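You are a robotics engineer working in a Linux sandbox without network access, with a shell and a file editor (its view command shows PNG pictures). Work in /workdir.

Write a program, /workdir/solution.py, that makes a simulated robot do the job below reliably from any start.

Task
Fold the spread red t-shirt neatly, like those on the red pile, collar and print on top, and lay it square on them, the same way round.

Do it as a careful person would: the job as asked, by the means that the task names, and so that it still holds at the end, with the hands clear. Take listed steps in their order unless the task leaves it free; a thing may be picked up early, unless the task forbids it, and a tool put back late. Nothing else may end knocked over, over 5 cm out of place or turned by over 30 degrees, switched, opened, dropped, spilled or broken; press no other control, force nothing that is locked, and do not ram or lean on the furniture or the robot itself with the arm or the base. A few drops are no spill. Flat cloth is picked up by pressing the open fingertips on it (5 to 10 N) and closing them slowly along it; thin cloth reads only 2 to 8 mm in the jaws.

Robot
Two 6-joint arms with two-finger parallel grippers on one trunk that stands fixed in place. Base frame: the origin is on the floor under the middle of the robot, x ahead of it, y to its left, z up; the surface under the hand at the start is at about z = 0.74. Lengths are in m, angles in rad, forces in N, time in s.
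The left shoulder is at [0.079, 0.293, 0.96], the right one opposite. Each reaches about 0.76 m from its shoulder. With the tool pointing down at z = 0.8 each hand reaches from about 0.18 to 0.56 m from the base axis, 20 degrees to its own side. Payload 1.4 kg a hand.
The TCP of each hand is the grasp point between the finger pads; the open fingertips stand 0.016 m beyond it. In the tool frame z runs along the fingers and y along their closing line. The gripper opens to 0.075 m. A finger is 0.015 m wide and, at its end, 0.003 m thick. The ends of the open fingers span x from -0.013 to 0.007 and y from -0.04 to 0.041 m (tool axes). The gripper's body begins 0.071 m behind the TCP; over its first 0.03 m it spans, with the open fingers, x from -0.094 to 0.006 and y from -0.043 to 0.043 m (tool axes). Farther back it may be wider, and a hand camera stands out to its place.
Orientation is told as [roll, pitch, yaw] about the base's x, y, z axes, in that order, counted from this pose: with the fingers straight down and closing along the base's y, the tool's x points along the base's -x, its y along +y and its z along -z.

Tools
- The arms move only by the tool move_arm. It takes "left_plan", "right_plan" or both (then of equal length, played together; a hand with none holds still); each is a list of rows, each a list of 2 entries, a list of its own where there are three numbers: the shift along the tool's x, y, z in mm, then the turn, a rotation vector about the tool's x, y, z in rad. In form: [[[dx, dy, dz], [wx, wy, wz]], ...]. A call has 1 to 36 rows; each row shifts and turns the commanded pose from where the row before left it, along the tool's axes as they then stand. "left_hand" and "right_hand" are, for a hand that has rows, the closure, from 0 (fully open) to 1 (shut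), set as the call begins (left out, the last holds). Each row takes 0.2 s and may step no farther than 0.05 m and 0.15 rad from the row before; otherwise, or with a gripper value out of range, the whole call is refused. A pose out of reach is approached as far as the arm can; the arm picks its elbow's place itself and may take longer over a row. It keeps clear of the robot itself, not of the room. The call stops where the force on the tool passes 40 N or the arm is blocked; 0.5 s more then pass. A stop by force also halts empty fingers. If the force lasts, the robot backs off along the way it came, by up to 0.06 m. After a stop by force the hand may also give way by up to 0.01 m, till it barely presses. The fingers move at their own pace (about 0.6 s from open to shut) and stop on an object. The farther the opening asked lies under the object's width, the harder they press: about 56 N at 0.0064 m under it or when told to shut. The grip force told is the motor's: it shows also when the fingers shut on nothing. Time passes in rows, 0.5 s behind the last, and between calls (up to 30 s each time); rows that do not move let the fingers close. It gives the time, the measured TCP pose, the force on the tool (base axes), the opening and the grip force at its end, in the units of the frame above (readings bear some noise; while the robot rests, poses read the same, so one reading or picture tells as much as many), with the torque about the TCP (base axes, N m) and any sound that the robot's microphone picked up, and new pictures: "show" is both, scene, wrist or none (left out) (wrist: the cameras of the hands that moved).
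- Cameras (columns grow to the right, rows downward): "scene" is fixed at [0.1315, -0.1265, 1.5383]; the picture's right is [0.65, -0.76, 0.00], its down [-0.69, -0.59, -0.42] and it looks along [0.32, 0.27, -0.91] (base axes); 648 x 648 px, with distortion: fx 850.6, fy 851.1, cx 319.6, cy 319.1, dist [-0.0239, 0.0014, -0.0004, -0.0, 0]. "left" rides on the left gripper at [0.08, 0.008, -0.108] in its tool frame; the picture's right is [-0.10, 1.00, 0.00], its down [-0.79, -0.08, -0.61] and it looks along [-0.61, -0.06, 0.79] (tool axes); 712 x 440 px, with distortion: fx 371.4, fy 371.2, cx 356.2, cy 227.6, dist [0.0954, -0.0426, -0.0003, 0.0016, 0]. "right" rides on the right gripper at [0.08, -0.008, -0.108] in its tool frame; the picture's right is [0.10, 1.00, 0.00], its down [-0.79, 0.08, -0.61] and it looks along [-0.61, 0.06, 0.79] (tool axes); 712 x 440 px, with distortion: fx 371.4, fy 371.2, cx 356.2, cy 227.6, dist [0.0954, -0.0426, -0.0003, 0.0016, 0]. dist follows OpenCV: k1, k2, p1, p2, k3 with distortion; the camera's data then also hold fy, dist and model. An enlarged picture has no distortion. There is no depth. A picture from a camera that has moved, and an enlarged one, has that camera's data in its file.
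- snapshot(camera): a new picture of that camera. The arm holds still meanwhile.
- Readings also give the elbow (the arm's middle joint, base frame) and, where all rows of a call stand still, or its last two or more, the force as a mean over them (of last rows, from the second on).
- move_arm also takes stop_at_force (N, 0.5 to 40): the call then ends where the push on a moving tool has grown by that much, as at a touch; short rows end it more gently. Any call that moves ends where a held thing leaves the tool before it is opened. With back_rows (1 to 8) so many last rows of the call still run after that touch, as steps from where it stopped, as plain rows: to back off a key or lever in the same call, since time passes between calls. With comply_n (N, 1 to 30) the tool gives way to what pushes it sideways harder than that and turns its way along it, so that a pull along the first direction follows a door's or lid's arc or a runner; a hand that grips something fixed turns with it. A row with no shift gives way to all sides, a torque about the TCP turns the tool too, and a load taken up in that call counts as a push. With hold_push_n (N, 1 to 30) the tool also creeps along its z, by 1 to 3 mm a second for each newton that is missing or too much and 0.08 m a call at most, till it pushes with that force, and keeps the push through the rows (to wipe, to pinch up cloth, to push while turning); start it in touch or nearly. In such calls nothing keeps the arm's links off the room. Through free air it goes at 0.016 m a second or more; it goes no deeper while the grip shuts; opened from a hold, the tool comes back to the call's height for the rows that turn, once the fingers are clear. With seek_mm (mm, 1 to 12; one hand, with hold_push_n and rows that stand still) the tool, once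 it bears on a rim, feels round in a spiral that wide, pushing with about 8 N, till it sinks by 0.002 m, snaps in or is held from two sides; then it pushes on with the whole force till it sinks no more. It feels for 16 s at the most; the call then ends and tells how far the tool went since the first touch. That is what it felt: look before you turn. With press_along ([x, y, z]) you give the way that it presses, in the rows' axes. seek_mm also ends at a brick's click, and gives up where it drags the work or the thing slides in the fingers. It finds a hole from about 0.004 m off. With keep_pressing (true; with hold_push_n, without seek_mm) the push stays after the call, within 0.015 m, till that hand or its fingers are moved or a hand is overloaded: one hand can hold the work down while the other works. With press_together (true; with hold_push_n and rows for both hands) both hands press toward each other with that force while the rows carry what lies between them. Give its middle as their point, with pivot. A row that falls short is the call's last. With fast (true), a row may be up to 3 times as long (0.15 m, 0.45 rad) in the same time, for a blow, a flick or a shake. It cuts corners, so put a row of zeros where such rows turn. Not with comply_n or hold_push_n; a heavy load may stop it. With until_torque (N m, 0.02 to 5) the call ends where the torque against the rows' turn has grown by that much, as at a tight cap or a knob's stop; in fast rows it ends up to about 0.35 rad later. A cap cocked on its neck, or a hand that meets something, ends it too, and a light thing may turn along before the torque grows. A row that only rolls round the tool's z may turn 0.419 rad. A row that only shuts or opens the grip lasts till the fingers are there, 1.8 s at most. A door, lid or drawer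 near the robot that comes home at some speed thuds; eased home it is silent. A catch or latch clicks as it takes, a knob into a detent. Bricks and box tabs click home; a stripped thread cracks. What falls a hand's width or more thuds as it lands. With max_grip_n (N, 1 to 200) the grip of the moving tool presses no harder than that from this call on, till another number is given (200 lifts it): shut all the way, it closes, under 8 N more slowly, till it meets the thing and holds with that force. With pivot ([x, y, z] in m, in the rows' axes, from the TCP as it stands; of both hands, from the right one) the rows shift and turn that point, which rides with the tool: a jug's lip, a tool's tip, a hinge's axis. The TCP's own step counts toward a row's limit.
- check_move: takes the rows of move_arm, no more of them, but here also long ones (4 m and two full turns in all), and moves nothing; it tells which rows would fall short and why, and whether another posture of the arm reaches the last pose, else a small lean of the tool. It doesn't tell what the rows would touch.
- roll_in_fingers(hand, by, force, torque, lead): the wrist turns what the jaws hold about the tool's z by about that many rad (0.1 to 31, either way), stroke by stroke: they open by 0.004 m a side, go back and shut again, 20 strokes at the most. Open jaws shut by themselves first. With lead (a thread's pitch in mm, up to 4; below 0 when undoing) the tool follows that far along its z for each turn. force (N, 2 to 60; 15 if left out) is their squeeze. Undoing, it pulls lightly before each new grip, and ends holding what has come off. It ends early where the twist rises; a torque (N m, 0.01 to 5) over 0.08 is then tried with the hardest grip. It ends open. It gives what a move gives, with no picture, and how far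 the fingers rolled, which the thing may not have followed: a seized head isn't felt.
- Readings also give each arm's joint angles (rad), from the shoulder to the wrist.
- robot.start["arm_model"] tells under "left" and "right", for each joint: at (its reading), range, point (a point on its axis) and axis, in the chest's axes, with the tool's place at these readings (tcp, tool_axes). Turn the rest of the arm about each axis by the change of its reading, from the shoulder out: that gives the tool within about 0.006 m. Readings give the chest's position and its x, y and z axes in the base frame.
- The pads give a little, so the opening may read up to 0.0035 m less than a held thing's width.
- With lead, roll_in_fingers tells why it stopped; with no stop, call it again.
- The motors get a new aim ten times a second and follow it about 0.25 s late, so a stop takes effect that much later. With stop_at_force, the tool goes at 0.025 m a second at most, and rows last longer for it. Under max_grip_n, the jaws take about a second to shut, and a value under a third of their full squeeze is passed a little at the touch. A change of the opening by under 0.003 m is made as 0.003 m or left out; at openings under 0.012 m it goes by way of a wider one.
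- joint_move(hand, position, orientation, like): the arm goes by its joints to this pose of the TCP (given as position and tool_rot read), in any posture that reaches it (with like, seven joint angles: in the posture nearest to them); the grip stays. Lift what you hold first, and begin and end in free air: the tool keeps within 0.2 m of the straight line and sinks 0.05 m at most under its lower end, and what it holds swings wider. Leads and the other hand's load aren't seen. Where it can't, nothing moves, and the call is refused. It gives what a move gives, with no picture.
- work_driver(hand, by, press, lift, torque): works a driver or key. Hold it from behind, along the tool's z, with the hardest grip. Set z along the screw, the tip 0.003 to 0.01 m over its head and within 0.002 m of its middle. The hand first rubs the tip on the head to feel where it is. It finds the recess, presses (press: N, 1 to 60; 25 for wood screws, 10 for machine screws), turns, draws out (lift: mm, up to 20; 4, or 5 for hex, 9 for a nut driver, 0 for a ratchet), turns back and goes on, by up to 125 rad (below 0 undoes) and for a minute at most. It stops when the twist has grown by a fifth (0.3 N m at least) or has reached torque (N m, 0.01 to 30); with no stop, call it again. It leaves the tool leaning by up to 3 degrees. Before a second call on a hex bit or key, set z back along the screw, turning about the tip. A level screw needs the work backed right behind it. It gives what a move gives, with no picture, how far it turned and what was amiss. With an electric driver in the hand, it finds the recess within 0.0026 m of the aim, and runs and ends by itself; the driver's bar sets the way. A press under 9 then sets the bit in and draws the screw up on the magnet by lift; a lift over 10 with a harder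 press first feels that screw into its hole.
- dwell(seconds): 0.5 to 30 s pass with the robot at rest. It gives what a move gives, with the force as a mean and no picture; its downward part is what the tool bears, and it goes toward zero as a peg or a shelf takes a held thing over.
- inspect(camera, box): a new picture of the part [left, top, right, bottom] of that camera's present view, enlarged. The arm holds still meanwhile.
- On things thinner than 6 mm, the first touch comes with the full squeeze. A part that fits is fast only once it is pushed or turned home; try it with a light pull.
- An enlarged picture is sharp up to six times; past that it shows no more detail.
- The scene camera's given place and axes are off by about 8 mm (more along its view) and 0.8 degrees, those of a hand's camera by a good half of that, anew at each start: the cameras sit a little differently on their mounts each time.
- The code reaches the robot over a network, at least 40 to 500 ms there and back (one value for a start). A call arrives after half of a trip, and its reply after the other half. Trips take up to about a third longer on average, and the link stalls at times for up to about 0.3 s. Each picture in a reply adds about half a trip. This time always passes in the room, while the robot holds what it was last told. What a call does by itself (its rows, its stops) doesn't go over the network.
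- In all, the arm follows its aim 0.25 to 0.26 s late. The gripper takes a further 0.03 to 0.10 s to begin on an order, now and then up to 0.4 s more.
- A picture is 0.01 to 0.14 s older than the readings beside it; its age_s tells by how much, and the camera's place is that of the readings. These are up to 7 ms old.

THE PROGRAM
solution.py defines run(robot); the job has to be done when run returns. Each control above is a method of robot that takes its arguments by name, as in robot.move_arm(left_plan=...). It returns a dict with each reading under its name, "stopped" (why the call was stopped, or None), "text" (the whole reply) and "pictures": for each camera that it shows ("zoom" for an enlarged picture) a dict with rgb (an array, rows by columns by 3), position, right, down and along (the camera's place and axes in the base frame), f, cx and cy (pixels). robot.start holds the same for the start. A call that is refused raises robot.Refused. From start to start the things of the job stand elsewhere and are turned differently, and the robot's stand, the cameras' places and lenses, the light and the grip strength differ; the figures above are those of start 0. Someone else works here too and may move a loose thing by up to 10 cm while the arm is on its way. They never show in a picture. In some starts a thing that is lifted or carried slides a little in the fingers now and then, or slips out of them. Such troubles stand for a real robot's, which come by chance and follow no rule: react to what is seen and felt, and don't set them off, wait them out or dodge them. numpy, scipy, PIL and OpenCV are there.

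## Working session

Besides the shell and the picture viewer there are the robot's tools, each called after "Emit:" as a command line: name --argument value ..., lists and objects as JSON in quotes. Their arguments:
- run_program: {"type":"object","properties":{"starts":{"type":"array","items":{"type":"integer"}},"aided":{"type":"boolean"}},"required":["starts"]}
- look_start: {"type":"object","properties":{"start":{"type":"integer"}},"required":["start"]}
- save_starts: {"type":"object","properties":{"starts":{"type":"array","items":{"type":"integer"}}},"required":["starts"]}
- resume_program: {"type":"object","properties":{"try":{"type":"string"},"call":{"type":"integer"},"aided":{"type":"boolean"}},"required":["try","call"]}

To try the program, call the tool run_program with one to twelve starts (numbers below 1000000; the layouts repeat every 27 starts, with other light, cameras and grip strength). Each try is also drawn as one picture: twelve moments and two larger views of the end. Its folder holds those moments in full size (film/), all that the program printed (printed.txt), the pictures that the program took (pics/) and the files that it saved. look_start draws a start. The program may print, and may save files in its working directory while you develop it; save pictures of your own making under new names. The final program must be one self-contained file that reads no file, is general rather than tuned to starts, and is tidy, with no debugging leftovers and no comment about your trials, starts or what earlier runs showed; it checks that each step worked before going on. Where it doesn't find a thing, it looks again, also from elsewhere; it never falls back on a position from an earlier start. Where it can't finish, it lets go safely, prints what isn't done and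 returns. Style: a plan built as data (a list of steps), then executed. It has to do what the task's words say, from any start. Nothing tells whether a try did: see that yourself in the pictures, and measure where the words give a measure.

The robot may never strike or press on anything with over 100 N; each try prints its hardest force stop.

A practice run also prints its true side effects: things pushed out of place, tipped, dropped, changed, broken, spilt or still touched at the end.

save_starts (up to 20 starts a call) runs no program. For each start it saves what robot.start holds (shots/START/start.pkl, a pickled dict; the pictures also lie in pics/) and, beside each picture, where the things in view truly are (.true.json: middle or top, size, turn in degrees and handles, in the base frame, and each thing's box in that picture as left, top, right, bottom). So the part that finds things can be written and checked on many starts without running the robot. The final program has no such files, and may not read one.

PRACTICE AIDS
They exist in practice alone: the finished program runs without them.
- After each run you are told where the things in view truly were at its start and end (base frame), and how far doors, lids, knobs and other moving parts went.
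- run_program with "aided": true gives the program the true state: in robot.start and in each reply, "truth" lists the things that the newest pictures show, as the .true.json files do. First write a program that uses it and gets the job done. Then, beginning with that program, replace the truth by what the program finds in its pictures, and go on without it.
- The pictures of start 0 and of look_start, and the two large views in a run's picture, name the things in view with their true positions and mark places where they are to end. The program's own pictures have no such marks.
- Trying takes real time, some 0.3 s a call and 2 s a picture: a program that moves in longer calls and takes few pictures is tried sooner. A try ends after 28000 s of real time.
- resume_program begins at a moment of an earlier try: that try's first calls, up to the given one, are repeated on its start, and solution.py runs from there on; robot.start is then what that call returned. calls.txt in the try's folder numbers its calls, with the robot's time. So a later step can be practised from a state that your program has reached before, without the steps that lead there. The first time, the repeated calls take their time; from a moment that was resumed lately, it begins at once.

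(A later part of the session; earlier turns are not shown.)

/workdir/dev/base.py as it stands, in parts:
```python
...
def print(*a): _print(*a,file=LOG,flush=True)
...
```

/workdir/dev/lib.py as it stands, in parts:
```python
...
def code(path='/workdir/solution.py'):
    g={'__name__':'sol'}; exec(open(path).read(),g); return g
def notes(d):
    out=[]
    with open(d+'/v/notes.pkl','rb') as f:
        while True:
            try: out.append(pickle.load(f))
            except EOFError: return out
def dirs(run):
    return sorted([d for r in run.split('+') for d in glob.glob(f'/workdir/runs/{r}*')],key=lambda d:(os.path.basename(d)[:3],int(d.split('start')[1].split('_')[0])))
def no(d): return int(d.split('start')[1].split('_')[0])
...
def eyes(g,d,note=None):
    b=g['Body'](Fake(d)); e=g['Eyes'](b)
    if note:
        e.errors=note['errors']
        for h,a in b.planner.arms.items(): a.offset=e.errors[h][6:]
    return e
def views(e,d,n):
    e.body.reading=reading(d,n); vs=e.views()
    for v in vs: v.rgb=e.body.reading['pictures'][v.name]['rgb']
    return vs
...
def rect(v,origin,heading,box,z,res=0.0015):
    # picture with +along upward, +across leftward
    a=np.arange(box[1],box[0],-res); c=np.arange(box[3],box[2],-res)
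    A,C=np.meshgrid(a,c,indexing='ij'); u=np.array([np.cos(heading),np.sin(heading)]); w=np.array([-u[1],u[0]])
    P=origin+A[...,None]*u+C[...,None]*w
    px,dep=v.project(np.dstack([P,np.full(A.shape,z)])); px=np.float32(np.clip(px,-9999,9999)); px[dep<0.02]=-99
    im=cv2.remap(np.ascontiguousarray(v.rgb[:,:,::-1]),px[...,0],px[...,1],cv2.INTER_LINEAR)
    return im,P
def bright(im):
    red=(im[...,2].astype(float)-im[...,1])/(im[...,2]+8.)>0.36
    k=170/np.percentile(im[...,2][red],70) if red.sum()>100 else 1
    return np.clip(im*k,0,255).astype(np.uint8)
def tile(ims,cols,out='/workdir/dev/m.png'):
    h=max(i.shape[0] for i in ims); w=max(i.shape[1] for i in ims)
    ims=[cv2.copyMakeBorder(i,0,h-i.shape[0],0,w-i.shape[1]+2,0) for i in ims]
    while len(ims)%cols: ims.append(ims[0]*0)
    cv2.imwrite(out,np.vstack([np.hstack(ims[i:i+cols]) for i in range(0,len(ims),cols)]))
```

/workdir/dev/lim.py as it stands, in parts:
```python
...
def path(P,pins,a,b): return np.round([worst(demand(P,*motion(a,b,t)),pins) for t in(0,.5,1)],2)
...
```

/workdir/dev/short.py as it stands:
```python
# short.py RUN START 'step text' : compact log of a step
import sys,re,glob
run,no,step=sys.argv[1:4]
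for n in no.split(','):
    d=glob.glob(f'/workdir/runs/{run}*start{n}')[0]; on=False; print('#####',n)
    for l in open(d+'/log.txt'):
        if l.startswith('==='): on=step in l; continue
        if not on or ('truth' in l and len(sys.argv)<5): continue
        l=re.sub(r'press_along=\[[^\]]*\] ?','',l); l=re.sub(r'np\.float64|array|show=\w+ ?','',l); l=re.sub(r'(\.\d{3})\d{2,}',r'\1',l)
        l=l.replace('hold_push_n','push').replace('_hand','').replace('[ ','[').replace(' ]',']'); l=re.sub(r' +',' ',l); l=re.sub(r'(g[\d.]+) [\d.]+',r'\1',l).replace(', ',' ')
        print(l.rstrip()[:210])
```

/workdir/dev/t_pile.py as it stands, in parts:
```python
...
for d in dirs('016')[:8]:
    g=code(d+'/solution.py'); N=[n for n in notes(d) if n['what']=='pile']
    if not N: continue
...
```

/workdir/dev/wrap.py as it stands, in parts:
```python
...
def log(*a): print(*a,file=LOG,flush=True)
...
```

```bash
cd /workdir && python3 dev/short.py 018 1 'push the pile' t | head -60;  python3 dev/short.py 018 1 'lay the shirt' t | head -40
```

```text
##### 1
#74 [173.4] n=8 right=0.0 r [0.262 -0.377 0.961] a[0.04 -0.05 -0.27] F[4 1 2] g0.0746
 * pile 0.4619 shirt [0.34 0.143 2.902 0.241 0.213] pile [0.321 -0.406 0. 0.244 0.215]
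 truth in own frame: own [[0.103 -0.031] [0.087 0.037] [0.006 -0.031] [0.023 0.046]] neck [0.106 -0.004] top 0.782 corners [[-0.133 0.107] [-0.118 -0.1] [0.095 -0.109] [0.098 0.102]]
 truth pile [([0.332 -0.411 0.771] -89.0) ([0.329 -0.408 0.75] -91.0)]
#75 [177.0] n=14 right=0.0 r [0.321 -0.558 0.841] a[-1.57 -0. -0. ] F[0 0 2] g0.0746
 * behind shirt [0.34 0.143 2.902 0.241 0.213]
 truth in own frame: own [[0.103 -0.031] [0.087 0.037] [0.006 -0.031] [0.023 0.046]] neck [0.106 -0.004] top 0.782 corners [[-0.133 0.107] [-0.118 -0.1] [0.095 -0.109] [0.098 0.102]]
#76 [178.5] n=4 r [0.321 -0.559 0.748] a[-1.57 0. -0. ] F[0 0 1] g0.0746
#77 [183.6] n=22 r [0.388 -0.255 0.748] a[-1.57 0.01 0.03] F[-4 -2 2] g0.0746
 * pushed shirt [0.34 0.143 2.902 0.241 0.213]
 truth in own frame: own [[0.103 -0.031] [0.087 0.037] [0.006 -0.031] [0.023 0.046]] neck [0.106 -0.004] top 0.782 corners [[-0.133 0.107] [-0.118 -0.1] [0.095 -0.109] [0.098 0.102]]
#78 [185.3] n=5 r [0.384 -0.276 0.897] a[-1.57 -0.01 -0.01] F[2 0 -1] g0.0746
#79 [188.4] n=12 right=0.0 r [0.324 -0.099 0.962] a[-0.08 0.15 -0.24] F[-6 -4 -2] g0.0746
 * pile 0.5135 shirt [0.34 0.143 2.902 0.241 0.213] pile [0.325 -0.134 0. 0.244 0.215]
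 truth in own frame: own [[0.103 -0.031] [0.087 0.037] [0.006 -0.031] [0.023 0.046]] neck [0.106 -0.004] top 0.782 corners [[-0.133 0.107] [-0.118 -0.1] [0.095 -0.109] [0.098 0.102]]
 truth pile [([0.34 -0.141 0.771] -80.0) ([0.339 -0.14 0.75] -83.0)]
#93 [224.9] n=13 right=0.0 r [0.323 0.019 0.838] a[1.57 0.01 -0.18] F[0 0 2] g0.0747
 * behind shirt [0.325 -0.134 0. 0.241 0.213]
 truth in own frame: own [[0.113 0.053] [0.107 -0.09] [0.067 0.028] [0.072 -0.015]] neck [0.135 0.026] top 0.814 corners [[-0.097 -0.101] [0.13 -0.099] [0.108 0.132] [-0.104 0.1]]
#94 [226.4] n=4 r [0.323 0.017 0.746] a[1.57 0. -0.26] F[-1 -1 1] g0.0747
#95 [231.5] n=22 r [0.323 -0.281 0.746] a[1.57 -0.01 -0.23] F[2 1 -2] g0.0747
 * pushed shirt [0.325 -0.134 0. 0.241 0.213]
 truth in own frame: own [[0.113 -0.219] [0.082 -0.358] [0.063 -0.236] [0.06 -0.279]] neck [0.129 -0.249] top 0.816 corners [[0.102 -0.371] [0.114 -0.138] [-0.102 -0.144] [-0.121 -0.334]]
#96 [233.2] n=5 r [0.317 -0.258 0.899] a[1.57 0. -0.26] F[-1 -1 -1] g0.0747
##### 1
#80 [192.7] n=17 left=0.4 right=0.4 l [0.469 0.201 0.771] a[-1.81 -0.04 0.45] F[0 1 1] g0.045 | r [0.429 0.035 0.775] a[1.33 0.04 0.45] F[-1 1 1] g0.0446
 * hover {'right': (0.0 ([-0. 0.])) 'left': (0.0 ([0. 0.]))} shirt [0.34 0.143 2.902 0.241 0.213]
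#81 [193.6] n=1 l [0.468 0.201 0.76] a[-1.81 -0.05 0.45] F[0 1 1] g0.045 | r [0.427 0.035 0.762] a[1.33 0.04 0.45] F[0 0 1] g0.0446
#82 [196.2] n=10 push=6 l [0.469 0.201 0.746] a[-1.81 -0.04 0.45] F[-2 2 5] g0.045 | r [0.428 0.037 0.749] a[1.33 0.04 0.46] F[-1 -1 5] g0.0446
#83 [197.6] n=4 push=6 l [0.469 0.201 0.745] a[-1.81 -0.04 0.45] F[-2 1 7] g0.045 | r [0.429 0.037 0.749] a[1.33 0.04 0.47] F[-2 -2 7] g0.0446
#84 [199.6] n=4 push=6 left=1.0 right=1.0 l [0.466 0.2 0.744] a[-1.8 -0.05 0.45] F[2 2 10] g0.0038 | r [0.431 0.042 0.748] a[1.34 0.04 0.49] F[-2 -2 8] g0.005
 * pinched 0.9387 {'left': ([-0.1  -0.087]) 'right': ([-0.104 0.076])} shirt [0.348 0.141 2.894 0.241 0.213]
 truth in own frame: own [[0.103 -0.032] [0.078 0.049] [0.005 -0.032] [0.022 0.047]] neck [0.106 -0.003] top 0.78 corners [[-0.12 0.099] [-0.11 -0.102] [0.095 -0.109] [0.096 0.102]]
#85 [202.9] n=12 l [0.484 0.195 0.995] a[-1.81 0.78 0.46] F[5 0 1] g0.0034 | r [0.446 0.036 0.988] a[1.34 -0.78 0.43] F[0 0 -2] g0.0048
 * hanging shirt [0.348 0.141 2.894 0.241 0.213]
 truth in own frame: own [[-0.145 -0.047] [-0.124 0.088] [-0.148 -0.021] [-0.128 0.022]] neck [-0.158 -0.022] top 1.003 corners [[-0.151 0.103] [-0.146 -0.121] [-0.135 -0.125] [-0.084 0.114]]
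#86 [206.2] n=12 l [0.475 -0.046 0.967] a[-1.59 0.8 0.44] F[-2 3 2] g0.0032 | r [0.476 -0.21 0.961] a[1.55 -0.78 0.46] F[2 0 1] g0.0048
 * beyond shirt [0.348 0.141 2.894 0.241 0.213]
 truth in own frame: own [[-0.19 0.186] [-0.222 0.323] [-0.204 0.209] [-0.2 0.255]] neck [-0.208 0.215] top 0.975 corners [[-0.251 0.322] [-0.199 0.113] [-0.18 0.112] [-0.185 0.351]]
#87 [211.7] n=23 l [0.238 -0.055 0.804] a[-1.6 0.15 0.37] F[-1 4 2] g0.003 | r [0.247 -0.205 0.802] a[1.62 -0.18 0.36] F[-1 -1 2] g0.0046
#88 [213.6] n=5 l [0.229 -0.051 0.802] a[-1.61 0.11 0.36] F[-2 4 1] g0.0029 | r [0.235 -0.206 0.803] a[1.62 -0.13 0.35] F[-2 -1 2] g0.0046
#89 [215.2] n=5 l [0.226 -0.049 0.801] a[-1.61 0.1 0.35] F[-1 1 0] g0.0029 | r [0.231 -0.206 0.802] a[1.62 -0.12 0.35] F[4 0 1] g0.0046
 * draped shirt [0.325 -0.134 0. 0.241 0.213]
 truth in own frame: own [[0.113 0.053] [0.107 -0.09] [0.067 0.028] [0.071 -0.015]] neck [0.135 0.026] top 0.821 corners [[-0.082 -0.097] [0.13 -0.099] [0.108 0.133] [-0.096 0.093]]
#90 [216.6] n=4 left=0.53 right=0.53 l [0.2 -0.044 0.797] a[-1.74 -0.18 0.37] F[-2 2 0] g0.0349 | r [0.192 -0.212 0.797] a[1.71 0.15 0.36] F[-4 0 0] g0.0347
#91 [218.4] n=6 l [0.192 -0.042 0.886] a[-1.75 -0.2 0.37] F[0 0 -2] g0.0349 | r [0.183 -0.213 0.887] a[1.7 0.17 0.36] F[0 -2 0] g0.0347
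#92 [221.5] n=12 l [0.328 0.44 0.95] a[-1.1 -0. -0.01] F[-2 -2 -2] g0.0349 | r [0.327 -0.441 0.946] a[1.1 0.02 -0.01] F[-3 2 -2] g0.0347
 * laid shirt [0.325 -0.134 0. 0.241 0.213]
 truth in own frame: own [[0.113 0.053] [0.107 -0.09] [0.067 0.028] [0.072 -0.015]] neck [0.135 0.026] top 0.814 corners [[-0.097 -0.101] [0.13 -0.099] [0.108 0.132] [-0.104 0.1]]
```

```bash
cd /workdir/dev && cat t_pile.py; cat > t_pile2.py <<'EOF'
from lib import *
ims=[]
for d in dirs('018'):
    g=code(d+'/solution.py')
    N=[n for n in notes(d) if n['what']=='pile']
    if len(N)<2 or no(d) not in (0,1,3,5): continue
    for nt in N:
        e=eyes(g,d,nt); tr=[t for k,t in nt['truth'].items() if 'folded' in k]; top=max(tr,key=lambda t:t['centre'][2])
        print(no(d),[(t['centre'],t['yaw']) for t in tr],nt['shapes'][1][1])
        for v in views(e,d,nt['n']):
            if v.name=='left': continue
            hd=np.radians(top['yaw']+90)
            im,P=rect(v,np.array(top['centre'][:2]),hd,(-0.16,0.16,-0.15,0.15),0.775,0.001); 
            if (im.sum(2)>0).mean()<0.3: continue
            im=bright(im)
            cv2.rectangle(im,(150-107,160-122),(150+107,160+122),(0,255,255),1); cv2.putText(im,f'{no(d)} {v.name}',(3,22),0,.5,(255,255,0),2); ims.append(im)
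tile(ims,5)
EOF
python3 t_pile2.py
```

```text
from lib import *
ims=[]
for d in dirs('016')[:8]:
    g=code(d+'/solution.py'); N=[n for n in notes(d) if n['what']=='pile']
    if not N: continue
    nt=N[0]; e=eyes(g,d,nt); v=views(e,d,nt['n'])[0]
    t=[t for k,t in nt['truth'].items() if k.endswith('0.77')][0]
    res=0.001; im,P=rect(v,np.array(t['centre'][:2]),np.radians(t['yaw']+90),[-.16,.16,-.16,.16],0.772,res); im=bright(im)
    cv2.rectangle(im,(160-107,160-122),(160+107,160+122),(0,255,255),1); cv2.putText(im,str(no(d)),(3,22),0,.5,(255,255,0),2); ims.append(im)
    print(no(d),nt['shapes'][1][1].round(3),t['centre'])
tile(ims,4)
0 [([0.333, -0.411, 0.771], -89.0), ([0.33, -0.407, 0.75], -91.0)] [ 0.327 -0.409  0.     0.244  0.215]
0 [([0.378, -0.147, 0.771], -92.0), ([0.373, -0.163, 0.75], -96.0)] [ 0.372 -0.151  0.     0.244  0.215]
1 [([0.332, -0.411, 0.771], -89.0), ([0.329, -0.408, 0.75], -91.0)] [ 0.321 -0.406  0.     0.244  0.215]
1 [([0.34, -0.141, 0.771], -80.0), ([0.339, -0.14, 0.75], -83.0)] [ 0.325 -0.134  0.     0.244  0.215]
3 [([0.382, -0.411, 0.771], -89.0), ([0.379, -0.408, 0.75], -91.0)] [ 0.359 -0.405  0.     0.244  0.215]
3 [([0.4, -0.143, 0.771], -87.0), ([0.398, -0.149, 0.75], -89.0)] [ 0.388 -0.14   0.     0.244  0.215]
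5 [([0.332, -0.511, 0.771], -89.0), ([0.329, -0.508, 0.75], -91.0)] [ 0.333 -0.513  0.     0.244  0.215]
5 [([0.357, -0.139, 0.771], -87.0), ([0.355, -0.142, 0.75], -89.0)] [ 0.356 -0.144  0.     0.244  0.215]
```

View /workdir/dev/m.png

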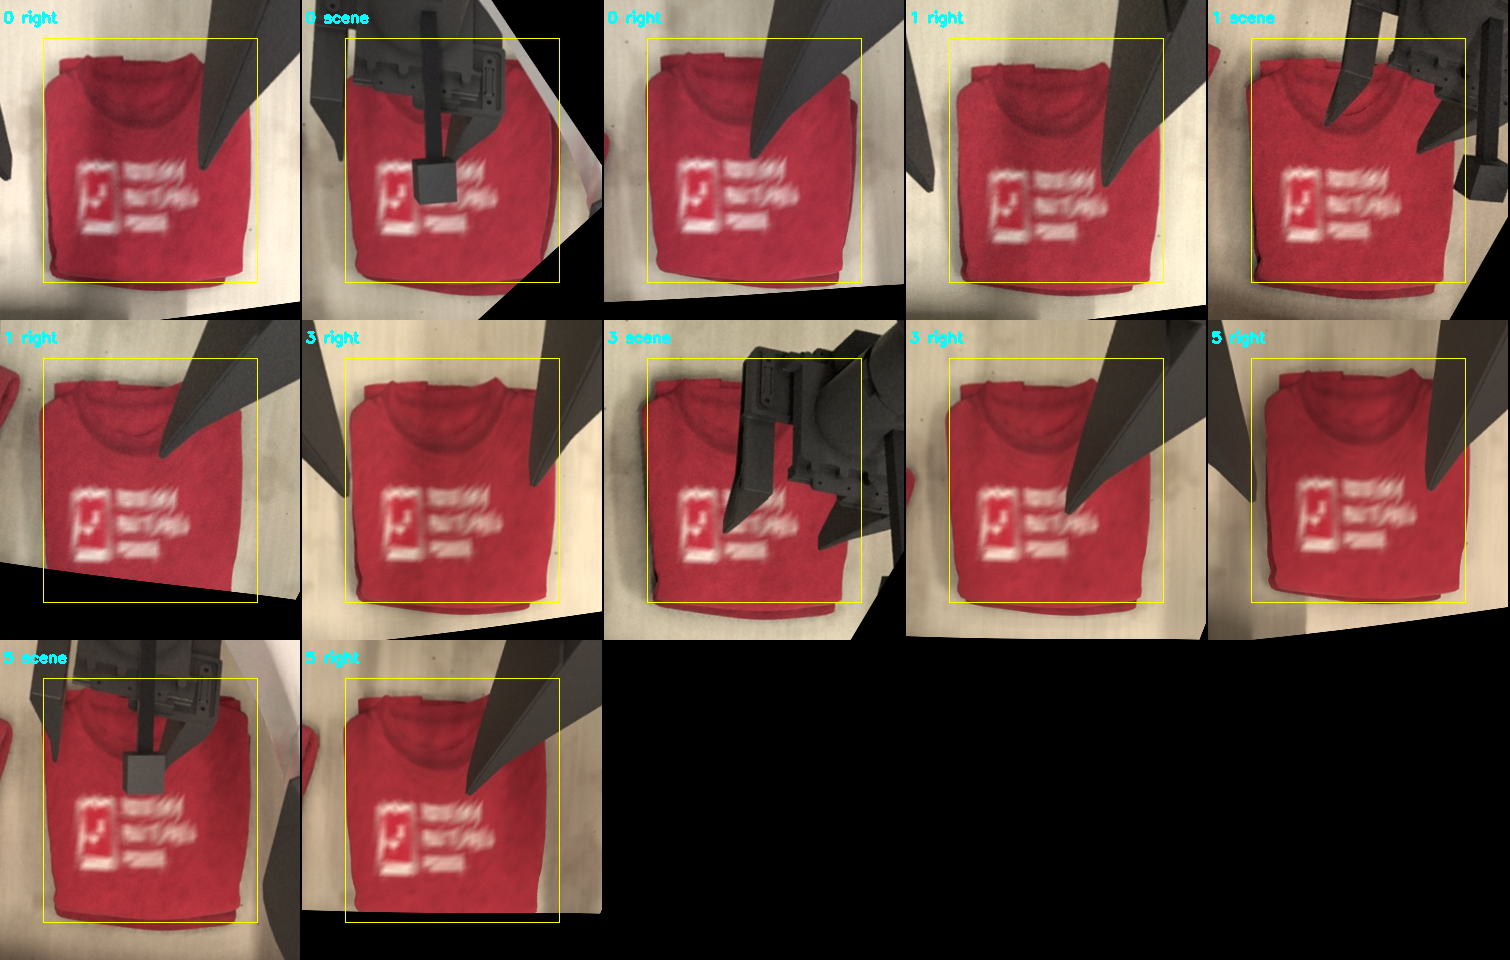

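```bash
cd /workdir && cat > dev/pinches.py <<'EOF'
import sys,re,glob
sys.path.insert(0,'/workdir/dev'); from lib import dirs,no
for d in dirs(sys.argv[1]):
    L=open(d+'/log.txt').read().split('\n'); step=''; out=[]
    for i,l in enumerate(L):
        if l.startswith('==='): step=l[4:22]
        if '* hover' in l: hov=re.sub(r'np\.float64|array|[\(\)\{\}\',]','',l.split('hover')[1].split('shirt')[0]); hov=re.sub(' +',' ',hov)
        if 'left_hand=1.0' in l and 'hold_push' in l:
            z=re.findall(r'[lr] \[ ?[-\d.]+ +[-\d.]+ +([-\d.]+) *\]',l); a=re.findall(r'a\[([^\]]*)\]',l); gs=re.findall(r' g([\d.]+)',l); op=re.findall(r' g([\d.]+)',L[i-1])
            print(no(d),step,'op',op[0][:5],'z',z,'a',[re.sub(' +',' ',x) for x in a],'gap',gs,'FAIL' if min(map(float,gs))<0.0005 else '',hov)
EOF
python3 dev/pinches.py 018 | grep -v 'hem up\|lay the'; grep -h variant runs/018_start{0,1,2}/log.txt
```

```text
0 fold the near side op 0.035 z ['0.738', '0.735'] a ['-1.1 0.06 -0.09', ' 1.53 -0.08 -0.01'] gap ['0.0024', '0.0031']   right: 1.0 [-0.003 -0.007] left: 1.0 [0.004 0.002] 
0 fold the far side  op 0.035 z ['0.736', '0.731'] a ['-2.16 0. -0.25', ' 1.59 0.02 -0.01'] gap ['0.0017', '0.0017']   right: 1.0 [-0.003 -0.006] left: 0.91 [ 0.008 -0.011] 
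1 fold the near side op 0.030 z ['0.741', '0.739'] a ['-1.12 0.07 -0.15', ' 1.51 -0.07 -0.01'] gap ['0.0019', '0.0'] FAIL  right: 1.0 [-0.003 -0.008] left: 0.99 [0.002 0.002] 
1 fold the near side op 0.029 z ['0.741', '0.739'] a ['-1.1 0.07 -0.19', ' 1.53 -0.06 -0.02'] gap ['0.0021', '0.0019']   right: 1.0 [-0.002 -0.001] left: 1.0 [ 0.001 -0.001] 
1 fold the far side  op 0.030 z ['0.739', '0.736'] a ['-2.19 -0.02 -0.33', ' 1.59 0.03 -0.01'] gap ['0.0018', '0.0014']   right: 1.0 [-0.004 -0.004] left: 0.97 [ 0.006 -0.012] 
2 fold the near side op 0.030 z ['0.738', '0.741'] a ['-1.49 0.07 -0.12', ' 1.51 -0.07 -0.01'] gap ['0.0022', '0.0'] FAIL  right: 1.0 [-0.003 -0.004] left: 1.0 [0.002 0.006] 
2 fold the near side op 0.029 z ['0.738', '0.741'] a ['-1.49 0.07 -0.11', ' 1.49 -0.07 -0.01'] gap ['0.0022', '0.0018']   right: 1.0 [-0.002 -0.003] left: 0.95 [0.004 0.005] 
2 fold the far side  op 0.029 z ['0.74', '0.742'] a ['-1.42 -0.03 0.46', '1.58 0.05 0.01'] gap ['0.0018', '0.0022']   right: 1.0 [-0.003 -0.001] left: 0.0 [-0. 0.] 
3 fold the near side op 0.035 z ['0.74', '0.737'] a ['-1.1 0.06 -0.04', ' 1.53 -0.07 -0.01'] gap ['0.0023', '0.0023']   right: 1.0 [-0.002 -0.005] left: 1.0 [ 0.001 -0.001] 
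3 fold the far side  op 0.035 z ['0.738', '0.733'] a ['-2.15 -0.02 -0.23', ' 1.6 0.02 -0. '] gap ['0.0018', '0.0018']   right: 0.99 [-0.002 -0.004] left: 0.91 [ 0.006 -0.011] 
4 fold the near side op 0.035 z ['0.742', '0.744'] a ['-1.06 0.08 -0.09', ' 1.56 -0.07 -0.02'] gap ['0.0022', '0.0022']   right: 1.0 [-0.004 0. ] left: 0.6 [-0.001 -0.005] 
4 fold the far side  op 0.034 z ['0.739', '0.744'] a ['-1.99 0.03 -0.02', '1.69 0.02 0.04'] gap ['0.0', '0.002'] FAIL  right: 0.79 [ 0.006 -0.002] left: 0.41 [-0.009 0.007] 
4 fold the far side  op 0.034 z ['0.738', '0.744'] a ['-1.98 0.02 -0.01', '1.7 0.02 0.05'] gap ['0.0', '0.0022'] FAIL  right: 0.72 [ 0.007 -0.002] left: 0.42 [-0.009 0.007] 
4 fold the far side  op 0.034 z ['0.738', '0.745'] a ['-2.01 0.04 -0.02', '1.66 0.01 0.04'] gap ['0.0', '0.0023'] FAIL  right: 0.77 [ 0.014 -0.001] left: 0.39 [-0.011 0.008] 
5 fold the near side op 0.030 z ['0.737', '0.738'] a ['-1.08 0.07 -0.15', ' 1.56 -0.06 -0.02'] gap ['0.0019', '0.0'] FAIL  right: 0.97 [-0.002 0.001] left: 0.83 [ 0.009 -0.001] 
5 fold the near side op 0.029 z ['0.737', '0.738'] a ['-1.1 0.07 -0.14', ' 1.53 -0.08 -0.01'] gap ['0.0019', '0.0019']   right: 0.98 [-0.003 -0.001] left: 0.82 [ 0.006 -0.003] 
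5 fold the far side  op 0.029 z ['0.734', '0.736'] a ['-2.15 -0.03 -0.2 ', ' 1.57 0.03 -0. '] gap ['0.0', '0.0018'] FAIL  right: 0.99 [-0.003 -0.001] left: 0.79 [-0.021 0.014] 
5 fold the far side  op 0.029 z ['0.736', '0.736'] a ['-2.22 0. -0.34', '1.56 0.03 0.04'] gap ['0.0001', '0.0019'] FAIL  right: 0.94 [ 0.014 -0.001] left: 0.95 [-0.008 0.004] 
5 fold the far side  op 0.030 z ['0.736', '0.735'] a ['-2.3 -0.03 -0.56', '1.51 0.04 0.01'] gap ['0.0019', '0.0019']   right: 0.99 [ 0.025 -0.002] left: 1.0 [ 0.006 -0.013] 
8 fold the near side op 0.034 z ['0.741', '0.736'] a ['-1.54 0.06 -0.03', ' 1.53 -0.06 -0.01'] gap ['0.0022', '0.0029']   right: 1.0 [-0.003 0.003] left: 0.72 [-0.002 -0.007] 
8 fold the far side  op 0.035 z ['0.744', '0.733'] a ['-1.45 -0.03 0.53', '1.49 0.03 0.02'] gap ['0.002', '0.0027']   right: 0.98 [ 0.028 -0.01 ] left: 0.0 [-0. 0.] 
13 fold the near side op 0.035 z ['0.744', '0.742'] a ['-1.09 0.06 -0. ', ' 1.53 -0.06 -0.02'] gap ['0.0023', '0.0025']   right: 1.0 [0. 0.001] left: 0.96 [ 0.005 -0.003] 
13 fold the far side  op 0.035 z ['0.746', '0.74'] a ['-2.19 0.01 -0.29', '1.57 0.01 0. '] gap ['0.0021', '0.0018']   right: 1.0 [ 0.019 -0. ] left: 0.69 [-0.012 -0.005] 
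17 fold the near side op 0.035 z ['0.738', '0.738'] a ['-1.12 0.07 -0.16', ' 1.52 -0.08 -0. '] gap ['0.0023', '0.0021']   right: 1.0 [ 0.002 -0.01 ] left: 0.97 [-0.005 0.009] 
17 fold the far side  op 0.035 z ['0.735', '0.738'] a ['-2.13 -0.02 -0.18', '1.6 0.03 0. '] gap ['0.0021', '0.0023']   right: 0.99 [-0.002 -0.009] left: 0.8 [ 0.005 -0.004] 
21 fold the near side op 0.035 z ['0.739', '0.742'] a ['-1.09 0.06 -0.07', ' 1.54 -0.07 -0.02'] gap ['0.0022', '0.0024']   right: 1.0 [-0.003 -0.005] left: 0.84 [ 0.008 -0.008] 
21 fold the far side  op 0.035 z ['0.736', '0.742'] a ['-2.29 -0.01 -0.39', ' 1.53 0.02 -0.01'] gap ['0.0022', '0.0019']   right: 0.98 [-0.003 -0.009] left: 0.77 [ 0.006 -0.007] 
22 fold the near side op 0.034 z ['0.79', '0.736'] a [' 0.26 -0.01 -1.04', ' 2.24 0.03 -0.09'] gap ['0.0', '0.0'] FAIL  right: 0.0 [ 0. -0.] left: 0.0 [ 0. -0.] 
22 fold the near side op 0.034 z ['0.862', '0.736'] a ['-0.48 -0.02 -0.15', '2.08 0.03 0.01'] gap ['0.0', '0.0'] FAIL  right: 0.0 [0. 0.] left: 0.0 [0. 0.] 
22 fold the near side op 0.034 z ['0.861', '0.736'] a ['-0.53 -0.03 -0.14', '2.05 0.03 0.01'] gap ['0.0', '0.0'] FAIL  right: 0.0 [0. 0.] left: 0.0 [0. 0.] 
24 fold the near side op 0.035 z ['0.74', '0.743'] a ['-1.45 0.05 0.02', ' 0.79 -0.01 -0.7 '] gap ['0.0024', '0.0'] FAIL  right: 0.0 [0. 0.] left: 0.93 [ 0.003 -0.006] 
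24 fold the near side op 0.035 z ['0.74', '0.737'] a ['-1.35 0.06 -0.01', ' 1.25 -0. 0. '] gap ['0.0021', '0.0'] FAIL  right: 0.0 [-0. 0.] left: 0.98 [ 0.009 -0.005] 
24 fold the near side op 0.035 z ['0.74', '0.737'] a ['-1.37 0.06 -0.01', ' 1.23 0.03 -0.01'] gap ['0.0021', '0.0'] FAIL  right: 0.0 [0. 0.] left: 0.0 [0. 0.] 
variant {'drop': 0.002, 'op': 0.035, 'out': 0.013, 'push': 6, 'slant': -0.53, 'dc': 0.02, 'arc': 0.75, 'line': 0.122, 'want': 0.104, 'wipe': 0.02, 'along': 1, 'hem_op': 0.04, 'hem_in': 0.02, 'top': 0.99, 'hem_end': 0.485, 'hem_lean': 0.2, 'cr_op': 0.045, 'cr_in': 0.02, 'cr_lean': 0.5, 'cr_z': 0.02, 'dangle': 0.03, 'cr_end': 0.02, 'cr_slant': 0.0, 'apart': 0.45}
variant {'drop': 0.002, 'op': 0.03, 'out': 0.013, 'push': 6, 'slant': -0.53, 'dc': 0.012, 'arc': 0.75, 'line': 0.122, 'want': 0.104, 'wipe': 0.02, 'along': 1, 'hem_op': 0.04, 'hem_in': 0.02, 'top': 0.97, 'hem_end': 0.485, 'hem_lean': 0.2, 'cr_op': 0.045, 'cr_in': 0.02, 'cr_lean': 0.8, 'cr_z': 0.02, 'dangle': 0.03, 'cr_end': 0.02, 'cr_slant': 0.0, 'apart': 0.45}
variant {'drop': 0.002, 'op': 0.03, 'out': 0.013, 'push': 6, 'slant': 0, 'dc': 0.008, 'arc': 0.75, 'line': 0.122, 'want': 0.104, 'wipe': 0.02, 'along': 1, 'hem_op': 0.032, 'hem_in': 0.02, 'top': 0.99, 'hem_end': 0.485, 'hem_lean': 0.2, 'cr_op': 0.035, 'cr_in': 0.02, 'cr_lean': 0.5, 'cr_z': 0.02, 'dangle': 0.03, 'cr_end': 0.02, 'cr_slant': 0.0, 'apart': 0.45}
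```

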